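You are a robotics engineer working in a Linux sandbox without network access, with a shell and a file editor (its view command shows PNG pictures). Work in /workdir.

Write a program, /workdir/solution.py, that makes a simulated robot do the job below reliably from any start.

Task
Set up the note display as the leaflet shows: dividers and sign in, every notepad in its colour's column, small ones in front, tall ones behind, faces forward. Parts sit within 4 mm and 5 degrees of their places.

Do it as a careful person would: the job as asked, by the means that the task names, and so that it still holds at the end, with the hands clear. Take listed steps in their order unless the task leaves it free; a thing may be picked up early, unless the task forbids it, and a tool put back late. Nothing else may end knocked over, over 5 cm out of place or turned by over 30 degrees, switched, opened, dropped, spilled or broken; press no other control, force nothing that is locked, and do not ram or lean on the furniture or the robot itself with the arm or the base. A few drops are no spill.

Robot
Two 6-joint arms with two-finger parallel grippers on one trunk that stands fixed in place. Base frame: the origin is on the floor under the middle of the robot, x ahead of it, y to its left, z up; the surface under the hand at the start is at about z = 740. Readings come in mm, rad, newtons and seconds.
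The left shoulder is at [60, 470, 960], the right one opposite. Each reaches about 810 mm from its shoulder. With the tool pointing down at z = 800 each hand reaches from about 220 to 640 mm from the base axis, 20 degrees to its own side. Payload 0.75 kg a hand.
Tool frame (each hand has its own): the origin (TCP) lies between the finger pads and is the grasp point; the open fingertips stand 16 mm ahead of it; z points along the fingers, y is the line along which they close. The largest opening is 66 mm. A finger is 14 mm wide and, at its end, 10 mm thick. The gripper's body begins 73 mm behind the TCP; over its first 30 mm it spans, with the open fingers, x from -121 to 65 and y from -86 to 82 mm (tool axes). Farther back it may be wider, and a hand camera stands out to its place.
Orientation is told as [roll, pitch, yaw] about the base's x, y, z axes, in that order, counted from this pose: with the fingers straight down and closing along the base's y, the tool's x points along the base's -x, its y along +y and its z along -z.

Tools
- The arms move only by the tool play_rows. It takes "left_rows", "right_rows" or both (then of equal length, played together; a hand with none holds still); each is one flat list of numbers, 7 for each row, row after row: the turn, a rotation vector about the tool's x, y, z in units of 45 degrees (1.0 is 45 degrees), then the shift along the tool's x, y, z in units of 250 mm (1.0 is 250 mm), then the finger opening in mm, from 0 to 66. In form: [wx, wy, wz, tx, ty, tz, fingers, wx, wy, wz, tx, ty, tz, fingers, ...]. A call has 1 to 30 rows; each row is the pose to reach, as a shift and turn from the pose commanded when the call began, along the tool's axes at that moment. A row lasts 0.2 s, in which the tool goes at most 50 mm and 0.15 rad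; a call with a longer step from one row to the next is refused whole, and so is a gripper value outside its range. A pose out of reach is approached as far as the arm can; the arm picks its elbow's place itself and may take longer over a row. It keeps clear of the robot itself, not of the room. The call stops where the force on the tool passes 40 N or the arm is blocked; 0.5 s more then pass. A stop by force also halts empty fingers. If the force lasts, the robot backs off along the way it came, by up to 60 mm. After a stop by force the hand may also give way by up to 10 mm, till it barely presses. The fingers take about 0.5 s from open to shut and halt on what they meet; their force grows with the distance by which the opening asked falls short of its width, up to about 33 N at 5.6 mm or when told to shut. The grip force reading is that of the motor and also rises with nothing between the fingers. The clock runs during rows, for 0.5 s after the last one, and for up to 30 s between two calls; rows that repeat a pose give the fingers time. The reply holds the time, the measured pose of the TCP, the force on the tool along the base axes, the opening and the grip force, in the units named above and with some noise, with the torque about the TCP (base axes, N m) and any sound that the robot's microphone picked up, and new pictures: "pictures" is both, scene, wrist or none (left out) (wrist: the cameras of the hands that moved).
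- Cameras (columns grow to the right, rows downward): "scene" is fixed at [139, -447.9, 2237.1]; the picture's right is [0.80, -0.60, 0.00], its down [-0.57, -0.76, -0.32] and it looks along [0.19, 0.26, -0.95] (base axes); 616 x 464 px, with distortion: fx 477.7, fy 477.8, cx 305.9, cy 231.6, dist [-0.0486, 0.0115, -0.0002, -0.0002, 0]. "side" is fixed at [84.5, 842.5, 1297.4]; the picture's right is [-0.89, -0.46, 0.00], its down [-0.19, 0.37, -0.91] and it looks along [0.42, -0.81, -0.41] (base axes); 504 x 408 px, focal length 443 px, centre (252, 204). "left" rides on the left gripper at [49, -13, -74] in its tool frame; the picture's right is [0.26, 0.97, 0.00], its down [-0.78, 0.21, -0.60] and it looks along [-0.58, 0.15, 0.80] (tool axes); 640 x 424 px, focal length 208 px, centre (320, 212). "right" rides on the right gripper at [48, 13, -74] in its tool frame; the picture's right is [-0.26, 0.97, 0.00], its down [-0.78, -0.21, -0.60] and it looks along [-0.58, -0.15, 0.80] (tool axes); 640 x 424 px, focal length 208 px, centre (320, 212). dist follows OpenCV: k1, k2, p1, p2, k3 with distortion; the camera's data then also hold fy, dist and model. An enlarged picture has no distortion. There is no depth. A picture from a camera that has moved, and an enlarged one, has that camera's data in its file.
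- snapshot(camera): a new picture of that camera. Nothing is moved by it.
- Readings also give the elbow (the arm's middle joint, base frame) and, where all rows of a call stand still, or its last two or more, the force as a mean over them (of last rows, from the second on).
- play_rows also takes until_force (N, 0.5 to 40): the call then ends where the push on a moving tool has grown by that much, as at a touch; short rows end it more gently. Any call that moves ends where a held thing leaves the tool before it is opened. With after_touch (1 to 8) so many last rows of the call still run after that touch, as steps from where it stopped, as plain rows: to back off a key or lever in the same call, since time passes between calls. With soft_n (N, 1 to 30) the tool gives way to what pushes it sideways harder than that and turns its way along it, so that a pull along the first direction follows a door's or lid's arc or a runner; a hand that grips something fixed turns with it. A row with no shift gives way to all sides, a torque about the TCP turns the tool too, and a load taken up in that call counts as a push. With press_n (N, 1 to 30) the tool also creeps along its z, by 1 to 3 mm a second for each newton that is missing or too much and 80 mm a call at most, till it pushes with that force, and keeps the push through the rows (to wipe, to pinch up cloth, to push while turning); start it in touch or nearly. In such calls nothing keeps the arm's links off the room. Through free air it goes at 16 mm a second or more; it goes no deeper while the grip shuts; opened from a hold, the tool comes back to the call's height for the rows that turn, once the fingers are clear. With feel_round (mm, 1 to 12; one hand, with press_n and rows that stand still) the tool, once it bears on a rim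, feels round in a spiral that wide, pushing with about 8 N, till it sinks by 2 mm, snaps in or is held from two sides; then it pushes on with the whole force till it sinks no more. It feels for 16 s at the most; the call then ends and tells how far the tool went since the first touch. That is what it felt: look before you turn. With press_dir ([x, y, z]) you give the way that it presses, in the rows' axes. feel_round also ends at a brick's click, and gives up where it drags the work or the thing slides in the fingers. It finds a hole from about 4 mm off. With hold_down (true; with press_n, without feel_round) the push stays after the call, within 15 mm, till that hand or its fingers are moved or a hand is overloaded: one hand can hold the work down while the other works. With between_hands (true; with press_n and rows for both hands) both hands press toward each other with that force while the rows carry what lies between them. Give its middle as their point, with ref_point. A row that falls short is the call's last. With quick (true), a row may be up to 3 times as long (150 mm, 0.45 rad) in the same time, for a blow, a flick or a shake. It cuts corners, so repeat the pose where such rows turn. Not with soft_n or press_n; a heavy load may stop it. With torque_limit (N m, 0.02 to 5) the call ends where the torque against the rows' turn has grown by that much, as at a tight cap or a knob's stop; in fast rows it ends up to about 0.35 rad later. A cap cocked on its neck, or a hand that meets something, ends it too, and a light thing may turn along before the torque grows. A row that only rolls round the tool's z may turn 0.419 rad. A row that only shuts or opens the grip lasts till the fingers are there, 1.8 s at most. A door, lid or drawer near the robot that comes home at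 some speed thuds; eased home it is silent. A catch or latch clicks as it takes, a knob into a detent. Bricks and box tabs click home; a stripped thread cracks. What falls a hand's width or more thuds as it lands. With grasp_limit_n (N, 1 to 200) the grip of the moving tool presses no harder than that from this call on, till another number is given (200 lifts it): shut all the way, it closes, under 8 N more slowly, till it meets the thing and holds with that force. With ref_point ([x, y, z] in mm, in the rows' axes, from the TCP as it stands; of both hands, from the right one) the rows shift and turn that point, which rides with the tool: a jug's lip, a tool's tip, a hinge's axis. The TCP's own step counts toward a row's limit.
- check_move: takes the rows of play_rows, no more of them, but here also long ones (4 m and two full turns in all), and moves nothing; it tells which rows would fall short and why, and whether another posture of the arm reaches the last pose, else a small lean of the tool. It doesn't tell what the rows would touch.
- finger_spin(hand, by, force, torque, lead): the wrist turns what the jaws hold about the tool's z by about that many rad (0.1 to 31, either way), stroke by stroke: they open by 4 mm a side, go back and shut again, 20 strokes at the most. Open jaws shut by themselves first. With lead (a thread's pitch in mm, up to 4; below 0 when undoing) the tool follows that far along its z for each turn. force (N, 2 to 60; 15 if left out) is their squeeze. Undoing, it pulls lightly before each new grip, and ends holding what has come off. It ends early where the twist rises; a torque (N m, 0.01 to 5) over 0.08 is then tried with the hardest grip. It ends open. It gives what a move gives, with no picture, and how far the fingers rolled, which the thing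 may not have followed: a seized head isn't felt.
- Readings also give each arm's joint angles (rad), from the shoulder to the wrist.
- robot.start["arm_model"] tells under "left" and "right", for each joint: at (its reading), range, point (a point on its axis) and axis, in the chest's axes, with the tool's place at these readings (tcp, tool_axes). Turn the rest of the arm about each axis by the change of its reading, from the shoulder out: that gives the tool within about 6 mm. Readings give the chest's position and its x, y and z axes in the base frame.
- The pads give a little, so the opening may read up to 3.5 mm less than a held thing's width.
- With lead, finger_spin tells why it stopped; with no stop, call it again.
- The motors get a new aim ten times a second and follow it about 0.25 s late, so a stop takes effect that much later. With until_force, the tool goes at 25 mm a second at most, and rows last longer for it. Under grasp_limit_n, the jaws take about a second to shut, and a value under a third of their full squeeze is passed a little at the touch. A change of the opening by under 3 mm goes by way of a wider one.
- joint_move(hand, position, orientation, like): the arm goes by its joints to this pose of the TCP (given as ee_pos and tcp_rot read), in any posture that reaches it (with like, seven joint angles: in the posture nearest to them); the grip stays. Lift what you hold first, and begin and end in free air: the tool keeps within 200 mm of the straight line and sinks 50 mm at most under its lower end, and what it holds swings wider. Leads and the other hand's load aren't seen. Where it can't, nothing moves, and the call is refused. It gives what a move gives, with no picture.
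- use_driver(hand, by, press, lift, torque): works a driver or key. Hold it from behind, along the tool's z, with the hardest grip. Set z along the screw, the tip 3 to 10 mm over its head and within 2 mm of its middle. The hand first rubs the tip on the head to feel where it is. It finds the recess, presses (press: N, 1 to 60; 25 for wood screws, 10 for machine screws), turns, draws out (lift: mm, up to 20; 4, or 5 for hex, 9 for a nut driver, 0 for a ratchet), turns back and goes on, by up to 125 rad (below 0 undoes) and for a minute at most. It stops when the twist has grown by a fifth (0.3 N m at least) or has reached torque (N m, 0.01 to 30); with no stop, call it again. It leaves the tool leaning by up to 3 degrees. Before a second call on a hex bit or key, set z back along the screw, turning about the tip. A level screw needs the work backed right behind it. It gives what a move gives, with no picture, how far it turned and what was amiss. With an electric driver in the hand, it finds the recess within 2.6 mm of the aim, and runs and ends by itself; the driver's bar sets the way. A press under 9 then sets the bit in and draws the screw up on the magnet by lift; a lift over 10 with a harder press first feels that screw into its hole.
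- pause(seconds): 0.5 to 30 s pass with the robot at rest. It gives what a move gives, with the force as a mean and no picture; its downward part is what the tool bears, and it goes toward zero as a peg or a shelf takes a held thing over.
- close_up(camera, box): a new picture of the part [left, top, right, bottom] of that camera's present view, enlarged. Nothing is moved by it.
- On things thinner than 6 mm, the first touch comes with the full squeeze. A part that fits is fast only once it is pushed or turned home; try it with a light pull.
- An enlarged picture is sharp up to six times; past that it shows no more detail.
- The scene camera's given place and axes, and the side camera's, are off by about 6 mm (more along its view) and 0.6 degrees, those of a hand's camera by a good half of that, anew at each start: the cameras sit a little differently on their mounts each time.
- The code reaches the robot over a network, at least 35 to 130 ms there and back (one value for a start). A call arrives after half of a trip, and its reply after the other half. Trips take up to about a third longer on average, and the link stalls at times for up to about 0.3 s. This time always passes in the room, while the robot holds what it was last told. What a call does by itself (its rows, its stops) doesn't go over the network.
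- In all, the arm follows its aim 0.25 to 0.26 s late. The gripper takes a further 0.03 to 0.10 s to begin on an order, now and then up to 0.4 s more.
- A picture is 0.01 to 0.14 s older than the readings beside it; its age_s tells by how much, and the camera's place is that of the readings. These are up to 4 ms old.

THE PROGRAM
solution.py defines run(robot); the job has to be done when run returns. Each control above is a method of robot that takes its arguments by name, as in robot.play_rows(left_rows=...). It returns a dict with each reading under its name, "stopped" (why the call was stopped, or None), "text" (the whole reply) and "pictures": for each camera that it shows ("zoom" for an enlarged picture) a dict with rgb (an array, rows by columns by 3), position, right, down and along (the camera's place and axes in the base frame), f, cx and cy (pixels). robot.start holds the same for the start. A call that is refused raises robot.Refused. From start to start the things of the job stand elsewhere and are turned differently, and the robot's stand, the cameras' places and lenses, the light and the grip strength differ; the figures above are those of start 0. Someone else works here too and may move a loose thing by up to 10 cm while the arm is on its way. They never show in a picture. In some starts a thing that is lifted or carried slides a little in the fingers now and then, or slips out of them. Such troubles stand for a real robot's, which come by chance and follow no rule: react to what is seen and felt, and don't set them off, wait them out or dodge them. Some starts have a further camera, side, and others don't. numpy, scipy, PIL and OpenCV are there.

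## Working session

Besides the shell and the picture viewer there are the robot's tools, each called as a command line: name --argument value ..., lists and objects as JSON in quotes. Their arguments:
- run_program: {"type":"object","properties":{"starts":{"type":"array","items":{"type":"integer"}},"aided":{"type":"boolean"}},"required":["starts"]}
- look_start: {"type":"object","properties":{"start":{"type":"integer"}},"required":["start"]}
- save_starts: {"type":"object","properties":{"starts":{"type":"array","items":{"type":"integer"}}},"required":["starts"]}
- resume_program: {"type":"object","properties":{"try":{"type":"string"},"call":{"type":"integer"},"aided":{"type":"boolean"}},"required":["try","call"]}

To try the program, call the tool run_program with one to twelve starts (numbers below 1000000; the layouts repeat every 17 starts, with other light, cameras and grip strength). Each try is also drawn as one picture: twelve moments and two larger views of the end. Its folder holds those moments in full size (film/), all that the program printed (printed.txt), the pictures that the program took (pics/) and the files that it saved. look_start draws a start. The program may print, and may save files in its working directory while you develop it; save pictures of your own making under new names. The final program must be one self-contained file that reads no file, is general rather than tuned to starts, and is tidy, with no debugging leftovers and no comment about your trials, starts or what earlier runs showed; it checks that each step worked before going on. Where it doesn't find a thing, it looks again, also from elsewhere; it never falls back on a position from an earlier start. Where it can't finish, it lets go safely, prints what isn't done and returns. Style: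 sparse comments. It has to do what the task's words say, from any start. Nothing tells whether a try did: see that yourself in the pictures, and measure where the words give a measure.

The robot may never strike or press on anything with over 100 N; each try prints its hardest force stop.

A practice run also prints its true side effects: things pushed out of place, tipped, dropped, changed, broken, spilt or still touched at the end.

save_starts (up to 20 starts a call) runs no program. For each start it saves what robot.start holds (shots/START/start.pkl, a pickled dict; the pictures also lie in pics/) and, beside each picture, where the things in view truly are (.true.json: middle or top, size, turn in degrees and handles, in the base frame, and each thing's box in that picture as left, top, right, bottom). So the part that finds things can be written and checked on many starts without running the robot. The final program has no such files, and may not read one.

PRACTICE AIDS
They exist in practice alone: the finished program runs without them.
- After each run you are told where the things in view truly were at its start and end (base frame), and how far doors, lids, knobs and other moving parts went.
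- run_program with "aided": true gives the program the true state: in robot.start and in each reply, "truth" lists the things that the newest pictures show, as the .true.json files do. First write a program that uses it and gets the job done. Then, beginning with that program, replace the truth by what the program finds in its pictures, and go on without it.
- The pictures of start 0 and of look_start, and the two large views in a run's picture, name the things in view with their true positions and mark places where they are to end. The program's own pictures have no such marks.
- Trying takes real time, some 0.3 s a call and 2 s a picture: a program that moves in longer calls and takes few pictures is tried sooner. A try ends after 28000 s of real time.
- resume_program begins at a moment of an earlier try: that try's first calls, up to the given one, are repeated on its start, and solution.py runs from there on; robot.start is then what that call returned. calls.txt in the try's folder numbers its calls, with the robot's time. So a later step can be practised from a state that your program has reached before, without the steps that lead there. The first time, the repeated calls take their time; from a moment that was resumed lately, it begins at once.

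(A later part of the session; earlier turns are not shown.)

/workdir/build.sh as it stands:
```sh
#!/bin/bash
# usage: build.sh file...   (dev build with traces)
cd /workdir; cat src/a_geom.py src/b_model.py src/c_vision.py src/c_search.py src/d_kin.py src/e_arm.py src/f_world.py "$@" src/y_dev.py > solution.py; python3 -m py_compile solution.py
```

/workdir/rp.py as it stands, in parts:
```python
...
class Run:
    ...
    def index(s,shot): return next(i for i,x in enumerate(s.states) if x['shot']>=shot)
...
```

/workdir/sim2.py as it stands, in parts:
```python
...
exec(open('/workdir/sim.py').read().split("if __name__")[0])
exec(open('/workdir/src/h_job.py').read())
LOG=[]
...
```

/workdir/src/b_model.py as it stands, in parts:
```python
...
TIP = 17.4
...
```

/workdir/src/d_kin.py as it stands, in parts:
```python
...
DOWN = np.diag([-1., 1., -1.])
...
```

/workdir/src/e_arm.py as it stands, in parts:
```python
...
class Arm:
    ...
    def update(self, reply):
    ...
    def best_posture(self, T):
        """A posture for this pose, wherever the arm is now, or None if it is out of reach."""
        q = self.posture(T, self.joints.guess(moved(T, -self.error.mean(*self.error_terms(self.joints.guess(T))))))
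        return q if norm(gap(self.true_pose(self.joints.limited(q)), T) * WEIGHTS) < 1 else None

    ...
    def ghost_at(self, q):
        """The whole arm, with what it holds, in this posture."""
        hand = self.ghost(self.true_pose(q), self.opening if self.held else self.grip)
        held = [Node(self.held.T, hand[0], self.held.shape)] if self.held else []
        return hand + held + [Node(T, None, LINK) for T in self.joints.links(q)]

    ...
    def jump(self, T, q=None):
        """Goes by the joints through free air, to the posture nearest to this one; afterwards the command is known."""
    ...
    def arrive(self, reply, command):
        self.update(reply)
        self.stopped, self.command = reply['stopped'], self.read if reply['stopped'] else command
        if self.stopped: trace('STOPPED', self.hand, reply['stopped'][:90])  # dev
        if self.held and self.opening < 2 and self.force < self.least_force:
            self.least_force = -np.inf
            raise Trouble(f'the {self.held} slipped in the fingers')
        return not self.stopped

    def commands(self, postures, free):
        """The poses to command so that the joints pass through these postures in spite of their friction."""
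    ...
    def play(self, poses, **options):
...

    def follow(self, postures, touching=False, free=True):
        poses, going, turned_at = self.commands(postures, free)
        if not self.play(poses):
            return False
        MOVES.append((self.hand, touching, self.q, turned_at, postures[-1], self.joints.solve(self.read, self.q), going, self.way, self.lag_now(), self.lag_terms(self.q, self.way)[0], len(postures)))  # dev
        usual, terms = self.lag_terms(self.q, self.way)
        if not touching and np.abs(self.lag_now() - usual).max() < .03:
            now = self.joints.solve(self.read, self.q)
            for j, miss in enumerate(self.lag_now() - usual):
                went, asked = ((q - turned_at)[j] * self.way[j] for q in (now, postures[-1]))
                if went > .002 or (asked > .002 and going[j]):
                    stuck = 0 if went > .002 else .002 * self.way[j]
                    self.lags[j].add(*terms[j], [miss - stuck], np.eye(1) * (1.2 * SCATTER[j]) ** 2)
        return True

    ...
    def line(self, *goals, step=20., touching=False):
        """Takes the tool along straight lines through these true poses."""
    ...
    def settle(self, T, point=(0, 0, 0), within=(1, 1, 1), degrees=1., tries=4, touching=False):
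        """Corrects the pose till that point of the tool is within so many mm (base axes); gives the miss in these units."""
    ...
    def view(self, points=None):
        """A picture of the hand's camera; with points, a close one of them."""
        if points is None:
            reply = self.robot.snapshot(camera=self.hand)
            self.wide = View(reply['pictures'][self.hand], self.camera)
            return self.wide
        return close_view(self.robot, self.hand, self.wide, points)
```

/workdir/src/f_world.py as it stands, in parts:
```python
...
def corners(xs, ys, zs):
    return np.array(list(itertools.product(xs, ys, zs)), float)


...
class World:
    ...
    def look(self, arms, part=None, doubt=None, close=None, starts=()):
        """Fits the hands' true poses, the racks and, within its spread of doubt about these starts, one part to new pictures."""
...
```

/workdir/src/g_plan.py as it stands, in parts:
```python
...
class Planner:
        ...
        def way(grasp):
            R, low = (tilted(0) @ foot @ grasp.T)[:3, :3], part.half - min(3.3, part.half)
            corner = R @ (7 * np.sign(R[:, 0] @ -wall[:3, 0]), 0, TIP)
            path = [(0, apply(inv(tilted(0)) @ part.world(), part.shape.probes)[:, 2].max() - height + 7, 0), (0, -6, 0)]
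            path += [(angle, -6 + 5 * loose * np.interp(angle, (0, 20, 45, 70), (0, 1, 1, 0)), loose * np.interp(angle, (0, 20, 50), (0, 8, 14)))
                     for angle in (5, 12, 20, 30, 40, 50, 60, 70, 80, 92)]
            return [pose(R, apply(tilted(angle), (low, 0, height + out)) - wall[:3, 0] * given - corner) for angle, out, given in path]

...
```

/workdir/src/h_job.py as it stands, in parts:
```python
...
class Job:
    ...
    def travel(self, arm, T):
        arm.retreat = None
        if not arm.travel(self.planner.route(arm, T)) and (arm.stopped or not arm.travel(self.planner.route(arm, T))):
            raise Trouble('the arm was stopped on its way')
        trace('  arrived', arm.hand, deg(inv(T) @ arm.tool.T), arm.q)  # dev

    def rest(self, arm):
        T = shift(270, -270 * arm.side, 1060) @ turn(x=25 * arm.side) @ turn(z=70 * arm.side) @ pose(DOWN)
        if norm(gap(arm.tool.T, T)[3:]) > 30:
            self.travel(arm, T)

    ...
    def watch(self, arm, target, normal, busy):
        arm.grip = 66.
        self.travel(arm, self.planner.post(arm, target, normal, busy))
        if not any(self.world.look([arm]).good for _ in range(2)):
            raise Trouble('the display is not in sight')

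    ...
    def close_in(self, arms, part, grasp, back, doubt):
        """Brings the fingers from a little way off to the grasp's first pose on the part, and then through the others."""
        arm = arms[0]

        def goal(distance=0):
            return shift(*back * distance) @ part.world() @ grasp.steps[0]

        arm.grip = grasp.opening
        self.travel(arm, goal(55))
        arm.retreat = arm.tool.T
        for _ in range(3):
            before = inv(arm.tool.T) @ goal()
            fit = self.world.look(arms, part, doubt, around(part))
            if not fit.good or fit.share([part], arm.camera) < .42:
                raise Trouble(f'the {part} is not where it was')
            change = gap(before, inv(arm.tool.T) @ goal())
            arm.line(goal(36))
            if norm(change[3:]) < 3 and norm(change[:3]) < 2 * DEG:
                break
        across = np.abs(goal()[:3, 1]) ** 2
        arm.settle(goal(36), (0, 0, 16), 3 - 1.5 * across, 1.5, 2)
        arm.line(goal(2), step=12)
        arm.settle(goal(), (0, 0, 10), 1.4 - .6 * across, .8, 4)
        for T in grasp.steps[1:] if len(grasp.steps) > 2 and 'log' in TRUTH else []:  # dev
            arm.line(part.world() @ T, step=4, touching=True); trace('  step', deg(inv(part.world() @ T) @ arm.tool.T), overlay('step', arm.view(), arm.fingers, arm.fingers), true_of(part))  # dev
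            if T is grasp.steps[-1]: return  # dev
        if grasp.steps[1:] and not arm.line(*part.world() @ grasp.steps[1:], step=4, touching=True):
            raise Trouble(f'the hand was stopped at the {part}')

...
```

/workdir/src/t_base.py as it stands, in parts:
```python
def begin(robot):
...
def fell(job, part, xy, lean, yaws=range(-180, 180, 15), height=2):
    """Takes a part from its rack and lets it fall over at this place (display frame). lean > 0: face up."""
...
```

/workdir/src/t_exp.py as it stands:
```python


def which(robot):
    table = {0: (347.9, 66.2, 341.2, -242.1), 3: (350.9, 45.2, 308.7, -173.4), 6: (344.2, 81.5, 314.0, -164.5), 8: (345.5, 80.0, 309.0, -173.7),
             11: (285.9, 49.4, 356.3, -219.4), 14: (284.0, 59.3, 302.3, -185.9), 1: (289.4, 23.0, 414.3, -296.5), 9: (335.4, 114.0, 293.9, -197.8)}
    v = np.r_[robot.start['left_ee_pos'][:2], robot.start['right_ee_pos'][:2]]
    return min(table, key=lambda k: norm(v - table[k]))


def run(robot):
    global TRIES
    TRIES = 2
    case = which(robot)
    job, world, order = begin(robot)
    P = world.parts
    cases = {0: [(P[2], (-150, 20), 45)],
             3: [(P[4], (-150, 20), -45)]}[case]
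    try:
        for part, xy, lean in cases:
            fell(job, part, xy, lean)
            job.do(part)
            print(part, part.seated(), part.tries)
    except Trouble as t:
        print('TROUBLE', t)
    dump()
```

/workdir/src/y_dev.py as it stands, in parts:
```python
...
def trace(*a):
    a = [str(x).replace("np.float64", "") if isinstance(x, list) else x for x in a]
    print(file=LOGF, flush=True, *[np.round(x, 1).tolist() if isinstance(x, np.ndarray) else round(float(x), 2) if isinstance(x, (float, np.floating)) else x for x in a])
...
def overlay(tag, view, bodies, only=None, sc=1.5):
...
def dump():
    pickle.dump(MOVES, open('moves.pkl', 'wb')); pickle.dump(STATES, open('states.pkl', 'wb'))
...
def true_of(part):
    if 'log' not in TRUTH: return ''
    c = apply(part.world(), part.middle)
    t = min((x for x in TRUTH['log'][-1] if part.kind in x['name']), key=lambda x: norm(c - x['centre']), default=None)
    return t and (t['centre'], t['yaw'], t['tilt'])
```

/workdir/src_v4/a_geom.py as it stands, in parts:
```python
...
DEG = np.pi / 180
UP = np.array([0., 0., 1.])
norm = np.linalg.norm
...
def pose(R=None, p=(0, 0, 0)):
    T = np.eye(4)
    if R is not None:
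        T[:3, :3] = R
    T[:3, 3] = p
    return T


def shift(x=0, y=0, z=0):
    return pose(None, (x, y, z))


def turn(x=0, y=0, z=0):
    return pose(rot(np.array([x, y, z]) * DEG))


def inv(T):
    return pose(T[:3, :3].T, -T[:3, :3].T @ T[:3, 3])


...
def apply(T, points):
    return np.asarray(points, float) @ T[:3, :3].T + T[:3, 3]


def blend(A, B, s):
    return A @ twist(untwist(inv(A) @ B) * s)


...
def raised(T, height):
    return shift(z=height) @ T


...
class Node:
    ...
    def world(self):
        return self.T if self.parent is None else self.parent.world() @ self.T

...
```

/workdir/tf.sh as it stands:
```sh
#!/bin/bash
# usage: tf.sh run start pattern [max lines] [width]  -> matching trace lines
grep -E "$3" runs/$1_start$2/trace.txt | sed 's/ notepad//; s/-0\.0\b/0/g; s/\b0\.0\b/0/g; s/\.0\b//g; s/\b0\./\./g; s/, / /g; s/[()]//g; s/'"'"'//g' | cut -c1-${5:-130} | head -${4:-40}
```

```bash
cd /workdir && cp -r src src_v5 && python3 - <<'E'
import re
p='src/e_arm.py'; s=open(p).read()
s=s.replace('''    def follow(self, postures, touching=False, free=True):
        poses, going, turned_at = self.commands(postures, free)
''','''    def press(self, goals, way, force):
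        """Moves by the steps between these poses while pushing this way. The command creeps off meanwhile."""
        poses = [shift(*(T - goals[0])[:3, 3]) @ self.command for T in goals]
        return self.play(poses, press_n=force, press_dir=(way @ self.command[:3, :3]).tolist())

    def follow(self, postures, touching=False, free=True):
        poses, going, turned_at = self.commands(postures, free)
''')
open(p,'w').write(s)
p='src/h_job.py'; s=open(p).read()
a=s.index("        for T in grasp.steps[1:] if len(grasp.steps) > 2"); b=s.index("        if grasp.steps[1:] and not arm.line")
s=s[:a]+'''        if len(grasp.steps) == 12:  # dev
            S = part.world() @ grasp.steps; arm.line(S[1], step=4, touching=True); out = (S[1] - S[-1])[:3, 3] * [1, 1, 0]; out /= norm(out)  # dev
            for ids, dip in (((1, 1, 1, 1, 1, 1), 0), ((1, 2, 3, 4), 10), ((4, 5, 6), 30), ((6, 7, 8), 50), ((8, 9, 10, 11), 75)):  # dev
                path = [blend(S[i], S[j], s) for i, j in zip(ids, ids[1:]) for s in np.linspace(0, 1, 4)[:-1]] + [S[ids[-1]]]  # dev
                ok = arm.press(path, -out * np.cos(dip * DEG) - UP * np.sin(dip * DEG), 5)  # dev
                trace('  step', ok, (arm.tool.T - path[-1])[:3, 3], overlay('step', arm.view(), arm.fingers, arm.fingers), true_of(part))  # dev
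            arm.play([raised(arm.command, h) for h in range(4, 50, 5)]); arm.command = arm.read; arm.jump(arm.read, arm.q)  # dev
            return  # dev
'''+s[b:]
open(p,'w').write(s)
p='src/t_exp.py'; s=open(p).read()
s=s.replace("TRIES = 2","TRIES = 1").replace("(-150, 20), 45","(-128, 20), 45, (90, -90, 75, -75, 105, -105)").replace("(-150, 20), -45","(-128, 20), -45, (90, -90, 75, -75, 105, -105)").replace("for part, xy, lean in cases","for part, xy, lean, yaws in cases").replace("fell(job, part, xy, lean)","fell(job, part, xy, lean, yaws)")
open(p,'w').write(s)
E
./build.sh src/g_plan.py src/h_job.py src/t_base.py src/t_exp.py; python3 chk.py | tail -3; ./tf.sh 031 3 'step|STANDING|SHOVED|TROUBLE|FELLED|FOUND' 16 200
```

```text
unused globals {'run', 'pad_shape', 'T00'}
unused methods {'__str__', '__getattr__'}
unread attrs {'source'}
FELLED blue tall 1.16 [-29.4 -38.3 -70.9 398.6 -134 747]
FOUND blue tall 1.61 astray [-59.7 -74.9 -59.9 402.2 -139 744.7] T[-.8 .2 -.1]
STANDING blue tall 5.45 [77.4 0 .1 -.3 59.7 37.9] right right [450.5 -88.8 739]
  step [-.2 -.3 -.3 -2 1.8 -3.1] 26 [383 -74 745] -167 90
  step [-.6 -.3 -.1 -1.9 2.6 -3.3] 27 [383 -74 745] -167 90
  step [0 -.5 -.2 -2.7 .7 -3.6] 28 [382 -75 745] -167 90
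  step [-.2 -.7 .1 -2.6 1.3 -3.2] 29 [381 -75 745] -166 90
  step [.4 -.7 -.7 -3 .4 -3.6] 30 [380 -78 745] -165 90
  step [-.1 -.8 .8 -4.4 .1 -2.9] 31 [378 -81 745] -164 90
  step [-.1 -.4 -.1 -1.9 -.2 -3.1] 32 [383 -84 745] -164 90
  step [-.1 -.2 -.3 -2.7 1.7 -2.8] 33 [386 -83 745] -164 90
  step [-.2 -.3 -.3 -1.7 .8 -2.9] 34 [392 -84 745] -164 90
  step [-.3 -.1 -.3 -2.8 4.4 -2.8] 35 [393 -83 745] -164 90
  step [-.2 -.2 -.5 -4.8 5.6 -3.1] 36 [395 -82 745] -166 90
SHOVED .33 [12.2 -2.5 7.3 -7.1 26.4 -7.8] [395 -82 745] -166 90
TROUBLE the blue tall did not go where it was pushed [.2 65.7 .1 66] [459.8 -62.4 737.4] call 122
```

run_program --starts '[0,3]' --aided true

```text
start 0: the program ran to its end; ended at 143 s after 113 calls; force stops 0; side effects: none; picture: runs/032_start0/film.png
truly, at the start (base frame, mm): small bagged notepad middle [330.0, 160.0, 784.0], turned -90.0 degrees; small bagged notepad middle [370.0, 160.0, 784.0], turned -90.0 degrees; square bagged notepad middle [410.0, 160.0, 796.0], turned -90.0 degrees; square bagged notepad middle [450.0, 160.0, 796.0], turned -90.0 degrees; tall bagged notepad middle [490.0, 160.0, 812.0], turned -90.0 degrees; tall bagged notepad middle [530.0, 160.0, 812.0], turned -90.0 degrees; small bagged notepad middle [385.0, -340.0, 784.0], turned -90.0 degrees; small bagged notepad middle [425.0, -340.0, 784.0], turned -90.0 degrees; square bagged notepad middle [465.0, -340.0, 796.0], turned -90.0 degrees; square bagged notepad middle [505.0, -340.0, 796.0], turned -90.0 degrees; tall bagged notepad middle [545.0, -340.0, 812.0], turned -90.0 degrees; tall bagged notepad middle [585.0, -340.0, 812.0], turned -90.0 degrees; display divider middle [464.0, -468.0, 805.0], turned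 -89.0 degrees; display divider middle [464.0, -498.0, 805.0], turned -89.0 degrees; display divider middle [465.0, -528.0, 805.0], turned -89.0 degrees; header sign middle [480.0, 282.0, 788.0], turned -14.0 degrees
truly, at the end (base frame, mm): small bagged notepad middle [330.0, 160.0, 784.0], turned -90.0 degrees; small bagged notepad middle [370.0, 160.0, 784.0], turned -90.0 degrees; square bagged notepad middle [409.0, -75.0, 745.0], turned 0.0 degrees; square bagged notepad middle [450.0, 160.0, 796.0], turned -90.0 degrees; tall bagged notepad middle [490.0, 160.0, 812.0], turned -90.0 degrees; tall bagged notepad middle [530.0, 160.0, 812.0], turned -90.0 degrees; small bagged notepad middle [385.0, -340.0, 784.0], turned -90.0 degrees; small bagged notepad middle [425.0, -340.0, 784.0], turned -90.0 degrees; square bagged notepad middle [465.0, -340.0, 796.0], turned -90.0 degrees; square bagged notepad middle [505.0, -340.0, 796.0], turned -90.0 degrees; tall bagged notepad middle [545.0, -340.0, 812.0], turned -90.0 degrees; tall bagged notepad middle [585.0, -340.0, 812.0], turned -90.0 degrees; display divider middle [464.0, -468.0, 805.0], turned -89.0 degrees; display divider middle [464.0, -498.0, 805.0], turned -89.0 degrees; display divider middle [465.0, -528.0, 805.0], turned -89.0 degrees; header sign middle [480.0, 282.0, 788.0], turned -14.0 degrees
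green square notepad False 1

start 3: the program ran to its end; ended at 156 s after 120 calls; force stops 0; side effects: none; picture: runs/032_start3/film.png
truly, at the start (base frame, mm): small bagged notepad middle [396.0, 186.0, 784.0], turned -96.0 degrees; small bagged notepad middle [436.0, 181.0, 784.0], turned -96.0 degrees; square bagged notepad middle [475.0, 177.0, 796.0], turned -96.0 degrees; square bagged notepad middle [515.0, 172.0, 796.0], turned -96.0 degrees; tall bagged notepad middle [555.0, 168.0, 812.0], turned -96.0 degrees; tall bagged notepad middle [595.0, 163.0, 812.0], turned -96.0 degrees; small bagged notepad middle [379.0, -353.0, 784.0], turned -90.0 degrees; small bagged notepad middle [419.0, -353.0, 784.0], turned -90.0 degrees; square bagged notepad middle [459.0, -353.0, 796.0], turned -90.0 degrees; square bagged notepad middle [499.0, -352.0, 796.0], turned -90.0 degrees; tall bagged notepad middle [539.0, -352.0, 812.0], turned -90.0 degrees; tall bagged notepad middle [579.0, -352.0, 812.0], turned -90.0 degrees; display divider middle [581.0, -489.0, 805.0], turned -125.0 degrees; display divider middle [564.0, -514.0, 805.0], turned -125.0 degrees; display divider middle [546.0, -538.0, 805.0], turned -125.0 degrees; header sign middle [490.0, 284.0, 788.0], turned -3.0 degrees
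truly, at the end (base frame, mm): small bagged notepad middle [396.0, 186.0, 784.0], turned -96.0 degrees; small bagged notepad middle [436.0, 181.0, 784.0], turned -96.0 degrees; square bagged notepad middle [475.0, 177.0, 796.0], turned -96.0 degrees; square bagged notepad middle [515.0, 172.0, 796.0], turned -96.0 degrees; tall bagged notepad middle [400.0, -75.0, 745.0], turned -172.0 degrees; tall bagged notepad middle [595.0, 163.0, 812.0], turned -96.0 degrees; small bagged notepad middle [379.0, -353.0, 784.0], turned -90.0 degrees; small bagged notepad middle [419.0, -353.0, 784.0], turned -90.0 degrees; square bagged notepad middle [459.0, -353.0, 796.0], turned -90.0 degrees; square bagged notepad middle [499.0, -352.0, 796.0], turned -90.0 degrees; tall bagged notepad middle [539.0, -352.0, 812.0], turned -90.0 degrees; tall bagged notepad middle [579.0, -352.0, 812.0], turned -90.0 degrees; display divider middle [581.0, -489.0, 805.0], turned -125.0 degrees; display divider middle [564.0, -514.0, 805.0], turned -125.0 degrees; display divider middle [546.0, -538.0, 805.0], turned -125.0 degrees; header sign middle [490.0, 284.0, 788.0], turned -3.0 degrees
blue tall notepad False 1
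```

```bash
cd /workdir && for s in 0 3; do ./tf.sh 032 $s 'step|STANDING|SHOVED|TROUBLE|FELLED|FOUND|SHORT|STOPPED' 20 160; done
```

```text
FELLED green square .59 [-35.2 35.2 84.9 405.4 -112.5 747]
FOUND green square 1.78 astray [-68.7 69.7 69.7 402.5 -117.4 745.8] T[-1.8 .8 1]
STANDING green square 1.03 [0 .2 -.6 1.2 -10.9 0] None right [452.5 -117.5 779.7]
  step True [-3.9 1.7 -1.8] 27 [410 -75 745] 0 90
  step True [-5.4 1.7 -17.2] 28 [409 -75 750] 0 90
  step True [8.9 -3.2 -21.2] 29 [409 -75 745] 0 90
  step True [26.1 .4 -21.3] 30 [409 -75 745] 0 90
SHORT right [-2.2 2.5 .5 27.7 .2 -49.8] [.8 1 .9 0 1.2 -2.4] []
  step False [30.3 3.2 -46.2] 31 [409 -75 745] 0 90
SHOVED .52 [.8 1.8 -50.6 25 -29.7 1.2] [409 -75 745] 0 90
TROUBLE the green square did not go where it was pushed [0 65.7 .2 66.5] [427.5 -116.3 750] call 112
SHORT left [-6.8 -6.4 -5.4 -1 -4.9 12.4] [.7 .9 1 1.1 1.1 -2.9] [left_mean force: [2.17 -1.94 -.19] "left hand out of reach approached as far as the arm can: ro
FELLED blue tall 1.11 [-29.4 -38.3 -70.9 420.6 -133.9 747]
FOUND blue tall 1.64 astray [-57.2 -76 -56.8 411.4 -150.2 745.3] T[-1.7 -.1 .4]
STANDING blue tall 5 [73.7 -.3 -.3 -.4 53 35.8] right right [450.6 -100.9 739]
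  step True [13.1 7.2 2.9] 26 [394 -81 745] -165 90
  step True [26.2 7.6 3.2] 27 [394 -81 745] -165 90
  step True [34.6 7.7 3.4] 28 [394 -81 745] -165 90
  step True [24.6 7.5 3.5] 29 [394 -81 745] -165 90
  step True [21.4 9.6 3.5] 30 [400 -75 745] -172 90
SHOVED .49 [8 1.5 .2 .4 3.5 12.5] [400 -75 745] -172 90
TROUBLE the blue tall did not go where it was pushed [0 66.1 .1 66] [439.6 -97.4 745] call 119
```

```bash
cd /workdir && python3 - <<'E'
p='src/e_arm.py'; s=open(p).read()
a=s.index("    def press(self"); b=s.index("    def follow(self")
s=s[:a]+s[b:]
s=s.replace('''    def follow(self, postures, touching=False, free=True):
        poses, going, turned_at = self.commands(postures, free)
        if not self.play(poses):''','''    def follow(self, postures, touching=False, free=True):
        poses, going, turned_at = self.commands(postures, free)
        if not self.play(poses):''')
s=s.replace("        self.update(reply)\n        self.stopped,","        self.update(reply); self.reply = reply\n        self.stopped,")
open(p,'w').write(s)
p='src/h_job.py'; s=open(p).read()
a=s.index("        if len(grasp.steps) == 12:"); b=s.index("        if grasp.steps[1:] and not arm.line")
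s=s[:a]+'''        if len(grasp.steps) == 12:  # dev
            S = part.world() @ grasp.steps; out = (S[1] - S[-1])[:3, 3] * [1, 1, 0]; out /= norm(out)  # dev
            other = self.world.other(arm); c = apply(part.world(), part.centre)  # dev
            self.watch(other, c, np.array([0, 1., 0]), arm.ghost_at(arm.q))  # dev
            arm.line(S[1], step=4, touching=True)  # dev
            for k, dz in enumerate((0, 8, 4, 4, 4, 4, 4, 4, 4, 4)):  # dev
                arm.play([raised(arm.command, dz * s / 4) for s in range(1, 5)], press_n=5, press_dir=(-out @ arm.command[:3, :3]).tolist())  # dev
                other.view(); v = other.view(c + corners((-50, 45), (-20, 20), (-5, 30)))  # dev
                trace('  step', (arm.tool.T - S[1])[:3, 3], arm.reply[arm.hand + '_ft_force'], overlay('step', v, arm.fingers, arm.fingers, 1), true_of(part))  # dev
            arm.play([raised(arm.command, h) for h in range(4, 50, 5)]); arm.command = arm.read; arm.jump(arm.read, arm.q)  # dev
            return  # dev
'''+s[b:]
open(p,'w').write(s)
E
./build.sh src/g_plan.py src/h_job.py src/t_base.py src/t_exp.py; cat mont.py
```

```text
import sys, cv2, numpy as np, os
def mont(files,out,cols=2,scale=1.0,label=True):
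    ims=[cv2.imread(f) if isinstance(f,str) else f for f in files]
    ims=[cv2.resize(i,None,fx=scale,fy=scale,interpolation=cv2.INTER_AREA if scale<1 else cv2.INTER_CUBIC) if scale!=1 else i for i in ims]
    H=max(i.shape[0] for i in ims);W=max(i.shape[1] for i in ims)
    rows=(len(ims)+cols-1)//cols
    g=np.zeros((rows*H,cols*W,3),np.uint8)
    for k,i in enumerate(ims):
        r,c=divmod(k,cols); g[r*H:r*H+i.shape[0],c*W:c*W+i.shape[1]]=i
        if label and isinstance(files[k],str): cv2.putText(g,os.path.basename(files[k])[:-4],(c*W+3,r*H+14),0,0.45,(0,255,255),1)
    cv2.imwrite(out,g)
if __name__=='__main__':
    mont(sys.argv[4:],sys.argv[1],int(sys.argv[2]),float(sys.argv[3]))
```

run_program --starts '[0]' --aided true

```text
start 0: the program ran to its end; ended at 172 s after 151 calls; force stops 0; side effects: none; picture: runs/033_start0/film.png
truly, at the start (base frame, mm): small bagged notepad middle [330.0, 160.0, 784.0], turned -90.0 degrees; small bagged notepad middle [370.0, 160.0, 784.0], turned -90.0 degrees; square bagged notepad middle [410.0, 160.0, 796.0], turned -90.0 degrees; square bagged notepad middle [450.0, 160.0, 796.0], turned -90.0 degrees; tall bagged notepad middle [490.0, 160.0, 812.0], turned -90.0 degrees; tall bagged notepad middle [530.0, 160.0, 812.0], turned -90.0 degrees; small bagged notepad middle [385.0, -340.0, 784.0], turned -90.0 degrees; small bagged notepad middle [425.0, -340.0, 784.0], turned -90.0 degrees; square bagged notepad middle [465.0, -340.0, 796.0], turned -90.0 degrees; square bagged notepad middle [505.0, -340.0, 796.0], turned -90.0 degrees; tall bagged notepad middle [545.0, -340.0, 812.0], turned -90.0 degrees; tall bagged notepad middle [585.0, -340.0, 812.0], turned -90.0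 degrees; display divider middle [464.0, -468.0, 805.0], turned -89.0 degrees; display divider middle [464.0, -498.0, 805.0], turned -89.0 degrees; display divider middle [465.0, -528.0, 805.0], turned -89.0 degrees; header sign middle [480.0, 282.0, 788.0], turned -14.0 degrees
truly, at the end (base frame, mm): small bagged notepad middle [330.0, 160.0, 784.0], turned -90.0 degrees; small bagged notepad middle [370.0, 160.0, 784.0], turned -90.0 degrees; square bagged notepad middle [408.0, -74.0, 745.0], turned 0.0 degrees; square bagged notepad middle [450.0, 160.0, 796.0], turned -90.0 degrees; tall bagged notepad middle [490.0, 160.0, 812.0], turned -90.0 degrees; tall bagged notepad middle [530.0, 160.0, 812.0], turned -90.0 degrees; small bagged notepad middle [385.0, -340.0, 784.0], turned -90.0 degrees; small bagged notepad middle [425.0, -340.0, 784.0], turned -90.0 degrees; square bagged notepad middle [465.0, -340.0, 796.0], turned -90.0 degrees; square bagged notepad middle [505.0, -340.0, 796.0], turned -90.0 degrees; tall bagged notepad middle [545.0, -340.0, 812.0], turned -90.0 degrees; tall bagged notepad middle [585.0, -340.0, 812.0], turned -90.0 degrees; display divider middle [464.0, -468.0, 805.0], turned -89.0 degrees; display divider middle [464.0, -498.0, 805.0], turned -89.0 degrees; display divider middle [465.0, -528.0, 805.0], turned -89.0 degrees; header sign middle [480.0, 282.0, 788.0], turned -14.0 degrees
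green square notepad False 1
```

```bash
cd /workdir && ./tf.sh 033 0 'step|STANDING|SHOVED|TROUBLE|FELLED|FOUND|SHORT|STOPPED' 20 160
```

```text
FELLED green square .59 [-35.2 35.2 84.9 405.4 -112.5 747]
FOUND green square 1.78 astray [-69.2 69.4 69.8 403.3 -117.9 745.5] T[-1.3 .3 .6]
STANDING green square 1.03 [.4 .1 -.4 .9 -10 -.1] None right [452.5 -118 779.7]
  step [-3.5 1.3 -2.1] [-17.3 -16.9 5] 28 [410 -76 745] 0 90
  step [-3.4 1.1 -.4] [-14.1 -11.7 .2] 29 [409 -76 746] 0 90
  step [-3.2 1.8 3.3] [-16.7 -9.4 1.3] 30 [409 -76 748] 0 90
  step [-3.2 2.1 4.5] [-18.5 -12.8 0] 31 [409 -76 749] 0 90
  step [-2.9 1.9 6.3] [-18 -11.9 -.2] 32 [409 -75 749] 0 90
  step [-2.6 2.1 8.4] [-18.3 -11.3 -2] 33 [409 -75 750] 0 90
  step [-2.1 3 10.8] [-20 -11.6 -2.4] 34 [409 -75 751] 0 90
  step [-1.7 3.3 13.9] [-20.5 -11.4 -1.5] 35 [409 -75 752] 0 90
  step [-1.2 3.8 16] [-20.4 -10.3 -2.2] 36 [410 -74 752] 0 90
  step [17.4 -4 21.2] [-2.8 -2.9 -2.7] 37 [408 -74 745] 0 90
SHOVED .62 [2.3 0 0 -12.8 8 17.3] [408 -74 745] 0 90
TROUBLE the fingers did not shut on the green square as they should [25.9 0 .1 66.1] [456 -99.1 785.8] call 148
```

```bash
cd /workdir && d=runs/033_start0/ov; python3 mont.py v/a.png 2 1 $d/028.jpg $d/032.jpg $d/036.jpg $d/037.jpg
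```

```text
(no output)
```

View /workdir/v/a.png

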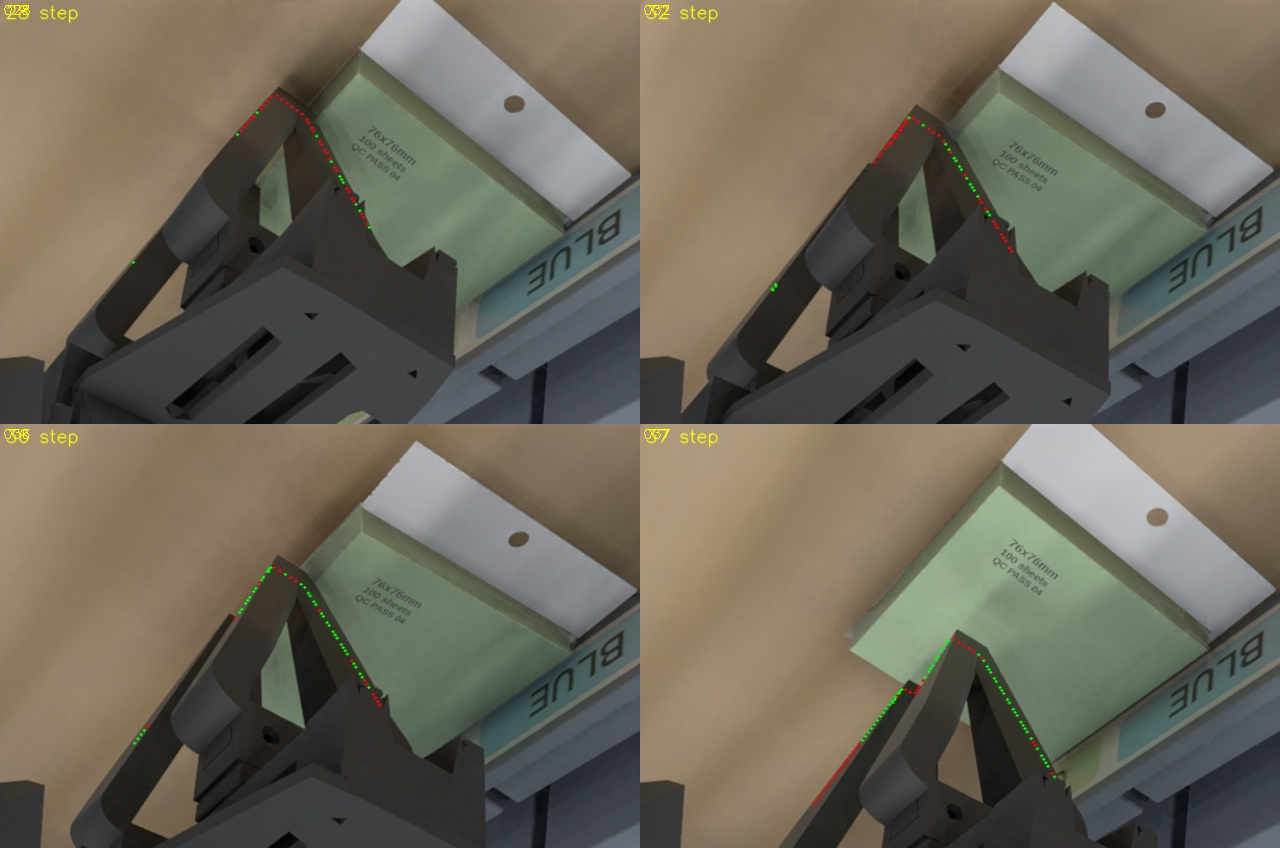

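```bash
cd /workdir && cat > src/t_exp3.py <<'E'


def run(robot):
    job, world, order = begin(robot)
    part = world.parts[2]
    fell(job, part, (-128, 20), 45, (90, -90, 75, -75, 105, -105))
    arm, other = world.right, world.left
    wall = world.display.T @ shift(-76) @ turn(z=180)
    y0 = apply(inv(wall) @ part.world(), part.centre)[1]
    wall = wall @ shift(y=y0)
    L, t = 77.5, 9.1
    job.rest(other)
    for mode, lean, roll, h, pre, opening in (('x', 0, 0, 0, 3, 24), ('x', 25, 0, 0, 4, 24), ('x', 25, 180, 0, 4, 24), ('out', 20, 90, 0, 4, 0), ('in', -14, 90, 0, 4, 66), ('in', 0, 90, 0, 4, 66), ('x', 40, 0, 0, 4, 24), ('x', -10, 0, 0, 4, 24))[:]:
        if mode == 'in' and lean == 0: continue
        R = (wall @ turn(y=lean) @ turn(z=roll) @ pose(DOWN))[:3, :3]
        if mode == 'x':
            tips = corners((-7, 7), [0], [TIP])
        elif mode == 'out':
            tips = corners([0], (-9.3, 9.3), [TIP])
        else:
            k = np.sign(R[:, 1] @ wall[:3, 0]); tips = corners([0], (33 * k, 42.3 * k), [TIP])
        w = tips @ R.T @ wall[:3, :3]
        lead = w[w[:, 0].argmin()]; low = max(h + lead[2] - w[:, 2].min(), 0) + .5
        def at(angle, out):
            a = angle * DEG
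            p = np.array([t * np.sin(a) + (L + out) * np.cos(a) - low * np.sin(a), 0, (L + out) * np.sin(a) + low * np.cos(a)])
            return pose(R, apply(wall, p - lead))
        try:
            arm.grip = float(opening)
            if arm.best_posture(at(0, 20)) is None: trace('  step skip', mode, lean, roll); continue
            job.travel(arm, raised(at(0, 22), 45))
            world.look([arm]); arm.line(raised(at(0, 22), 20)); world.look([arm])
            arm.line(at(0, 22), step=8); arm.settle(at(0, 22), (0, 0, 16), (2, 2, .7), 1, 3, touching=True)
            arm.line(at(0, -pre), step=4, touching=True)
            arm.view(); r = [true_of(part)[0]]; dev = [((arm.tool.T - at(0, 0))[:3, 3]).round(1).tolist()]
            for angles in ((5, 10, 15, 20), (28, 36, 45)):
                arm.line(*[at(a, -pre) for a in angles], step=4, touching=True)
                v = arm.view(); r.append(true_of(part)[0]); dev.append(((arm.tool.T - at(angles[-1], 0))[:3, 3]).round(1).tolist())
                if r[-1][2] < 748: break
            trace('  step', mode, lean, roll, low, r, dev, overlay('step', v, arm.fingers, arm.fingers, 1))
            if r[-1][2] > 748:
                arm.line(*[at(a, -pre + 3) for a in (36, 28, 20, 10, 3)], at(3, 15), step=6, touching=True)
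            arm.line(raised(arm.tool.T, 40))
        except Trouble as e:
            trace('  step TROUBLE', mode, lean, roll, e)
    dump()
E
./build.sh src/g_plan.py src/h_job.py src/t_base.py src/t_exp3.py
```

```text
(no output)
```

run_program --starts '[0]' --aided true

```text
start 0: the program ran to its end; ended at 203 s after 146 calls; force stops 2, the hardest at 40 N; side effects: none; picture: runs/034_start0/film.png
truly, at the start (base frame, mm): small bagged notepad middle [330.0, 160.0, 784.0], turned -90.0 degrees; small bagged notepad middle [370.0, 160.0, 784.0], turned -90.0 degrees; square bagged notepad middle [410.0, 160.0, 796.0], turned -90.0 degrees; square bagged notepad middle [450.0, 160.0, 796.0], turned -90.0 degrees; tall bagged notepad middle [490.0, 160.0, 812.0], turned -90.0 degrees; tall bagged notepad middle [530.0, 160.0, 812.0], turned -90.0 degrees; small bagged notepad middle [385.0, -340.0, 784.0], turned -90.0 degrees; small bagged notepad middle [425.0, -340.0, 784.0], turned -90.0 degrees; square bagged notepad middle [465.0, -340.0, 796.0], turned -90.0 degrees; square bagged notepad middle [505.0, -340.0, 796.0], turned -90.0 degrees; tall bagged notepad middle [545.0, -340.0, 812.0], turned -90.0 degrees; tall bagged notepad middle [585.0, -340.0, 812.0], turned -90.0 degrees; display divider middle [464.0, -468.0, 805.0], turned -89.0 degrees; display divider middle [464.0, -498.0, 805.0], turned -89.0 degrees; display divider middle [465.0, -528.0, 805.0], turned -89.0 degrees; header sign middle [480.0, 282.0, 788.0], turned -14.0 degrees
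truly, at the end (base frame, mm): small bagged notepad middle [330.0, 160.0, 784.0], turned -90.0 degrees; small bagged notepad middle [370.0, 160.0, 784.0], turned -90.0 degrees; square bagged notepad middle [409.0, -69.0, 745.0], turned 0.0 degrees; square bagged notepad middle [450.0, 160.0, 796.0], turned -90.0 degrees; tall bagged notepad middle [490.0, 160.0, 812.0], turned -90.0 degrees; tall bagged notepad middle [530.0, 160.0, 812.0], turned -90.0 degrees; small bagged notepad middle [385.0, -340.0, 784.0], turned -90.0 degrees; small bagged notepad middle [425.0, -340.0, 784.0], turned -90.0 degrees; square bagged notepad middle [465.0, -340.0, 796.0], turned -90.0 degrees; square bagged notepad middle [505.0, -340.0, 796.0], turned -90.0 degrees; tall bagged notepad middle [545.0, -340.0, 812.0], turned -90.0 degrees; tall bagged notepad middle [585.0, -340.0, 812.0], turned -90.0 degrees; display divider middle [464.0, -468.0, 805.0], turned -89.0 degrees; display divider middle [464.0, -498.0, 805.0], turned -89.0 degrees; display divider middle [465.0, -528.0, 805.0], turned -89.0 degrees; header sign middle [480.0, 282.0, 788.0], turned -14.0 degrees
```

```bash
cd /workdir && ./tf.sh 034 0 'step|STANDING|SHOVED|TROUBLE|FELLED|FOUND|SHORT|STOPPED' 20 200
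```

```text
FELLED green square .59 [-35.2 35.2 84.9 405.4 -112.5 747]
FOUND green square 1.79 astray [-68.3 69.9 69.2 403.1 -115 745.7] T[-1.6 1.1 .8]
  step x 0 0 .5 [[409 -73 745] [410 -73 745]] [[.1 1.1 -.3] [4.4 .6 -.8]] 27
SHORT right [1.2 -1.7 -1.4 2 .5 18.1] [1.1 .6 1.8 -.6 .7 -1.6] ["right hand out of reach approached as far as the arm can: row 1 row 1: the arm would meet the robots body; short by 6 mm and 0 rad"]
SHORT right [-3.6 -.1 -.4 -3.9 -6.3 29.5] [1.1 .6 1.8 -.6 .7 -1.6] ["right hand out of reach approached as far as the arm can: row 1 row 1: the arm would meet the robots body; short by 7 mm and .017 r
SHORT right [-2 -1.3 -.4 -1 -.4 32.6] [1.1 .6 1.8 -.6 .7 -1.6] ["right hand out of reach approached as far as the arm can: row 1 row 1: the arm would meet the robots body; short by 4 mm and .017 rad"]
  step x 25 0 6.42 [[410 -73 745] [410 -73 745]] [[3 2.3 6.3] [5.2 1.6 2.3]] 30
  step x 25 180 6.42 [[410 -73 745] [409 -73 745]] [[-5.3 4.3 -2.7] [4.8 1.3 1.3]] 33
  step skip out 20 90
STOPPED right stopped in row 4 right hand: the force on the tool passed its limit at 40 N the reading
STOPPED right stopped in row 8 right hand: the force on the tool passed its limit at 40 N the reading
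  step in -14 90 .5 [[410 -69 745] [410 -69 745]] [[-7.6 9 27.7] [-1.8 6.4 8.5]] 36
SHORT right [2.3 -4.6 -2 4.4 .2 39.8] [1.2 .5 1.8 -1 .8 -1.2] ["right hand out of reach approached as far as the arm can: row 24 row 24: the arm would meet the robots body; short by 16 mm and 0 rad" s
SHORT right [-1.4 -3 -1.5 1.1 -6.3 33.8] [1.2 .5 1.8 -1 .8 -1.2] ["right hand out of reach approached as far as the arm can: row 1 row 1: the arm would meet the robots body; short by 10 mm and .017 ra
  step TROUBLE x 40 0 the arm was stopped on its way
  step x -10 0 .5 [[410 -69 745] [409 -69 745]] [[-.3 .2 -.8] [4.3 1.2 -1.9]] 39
```

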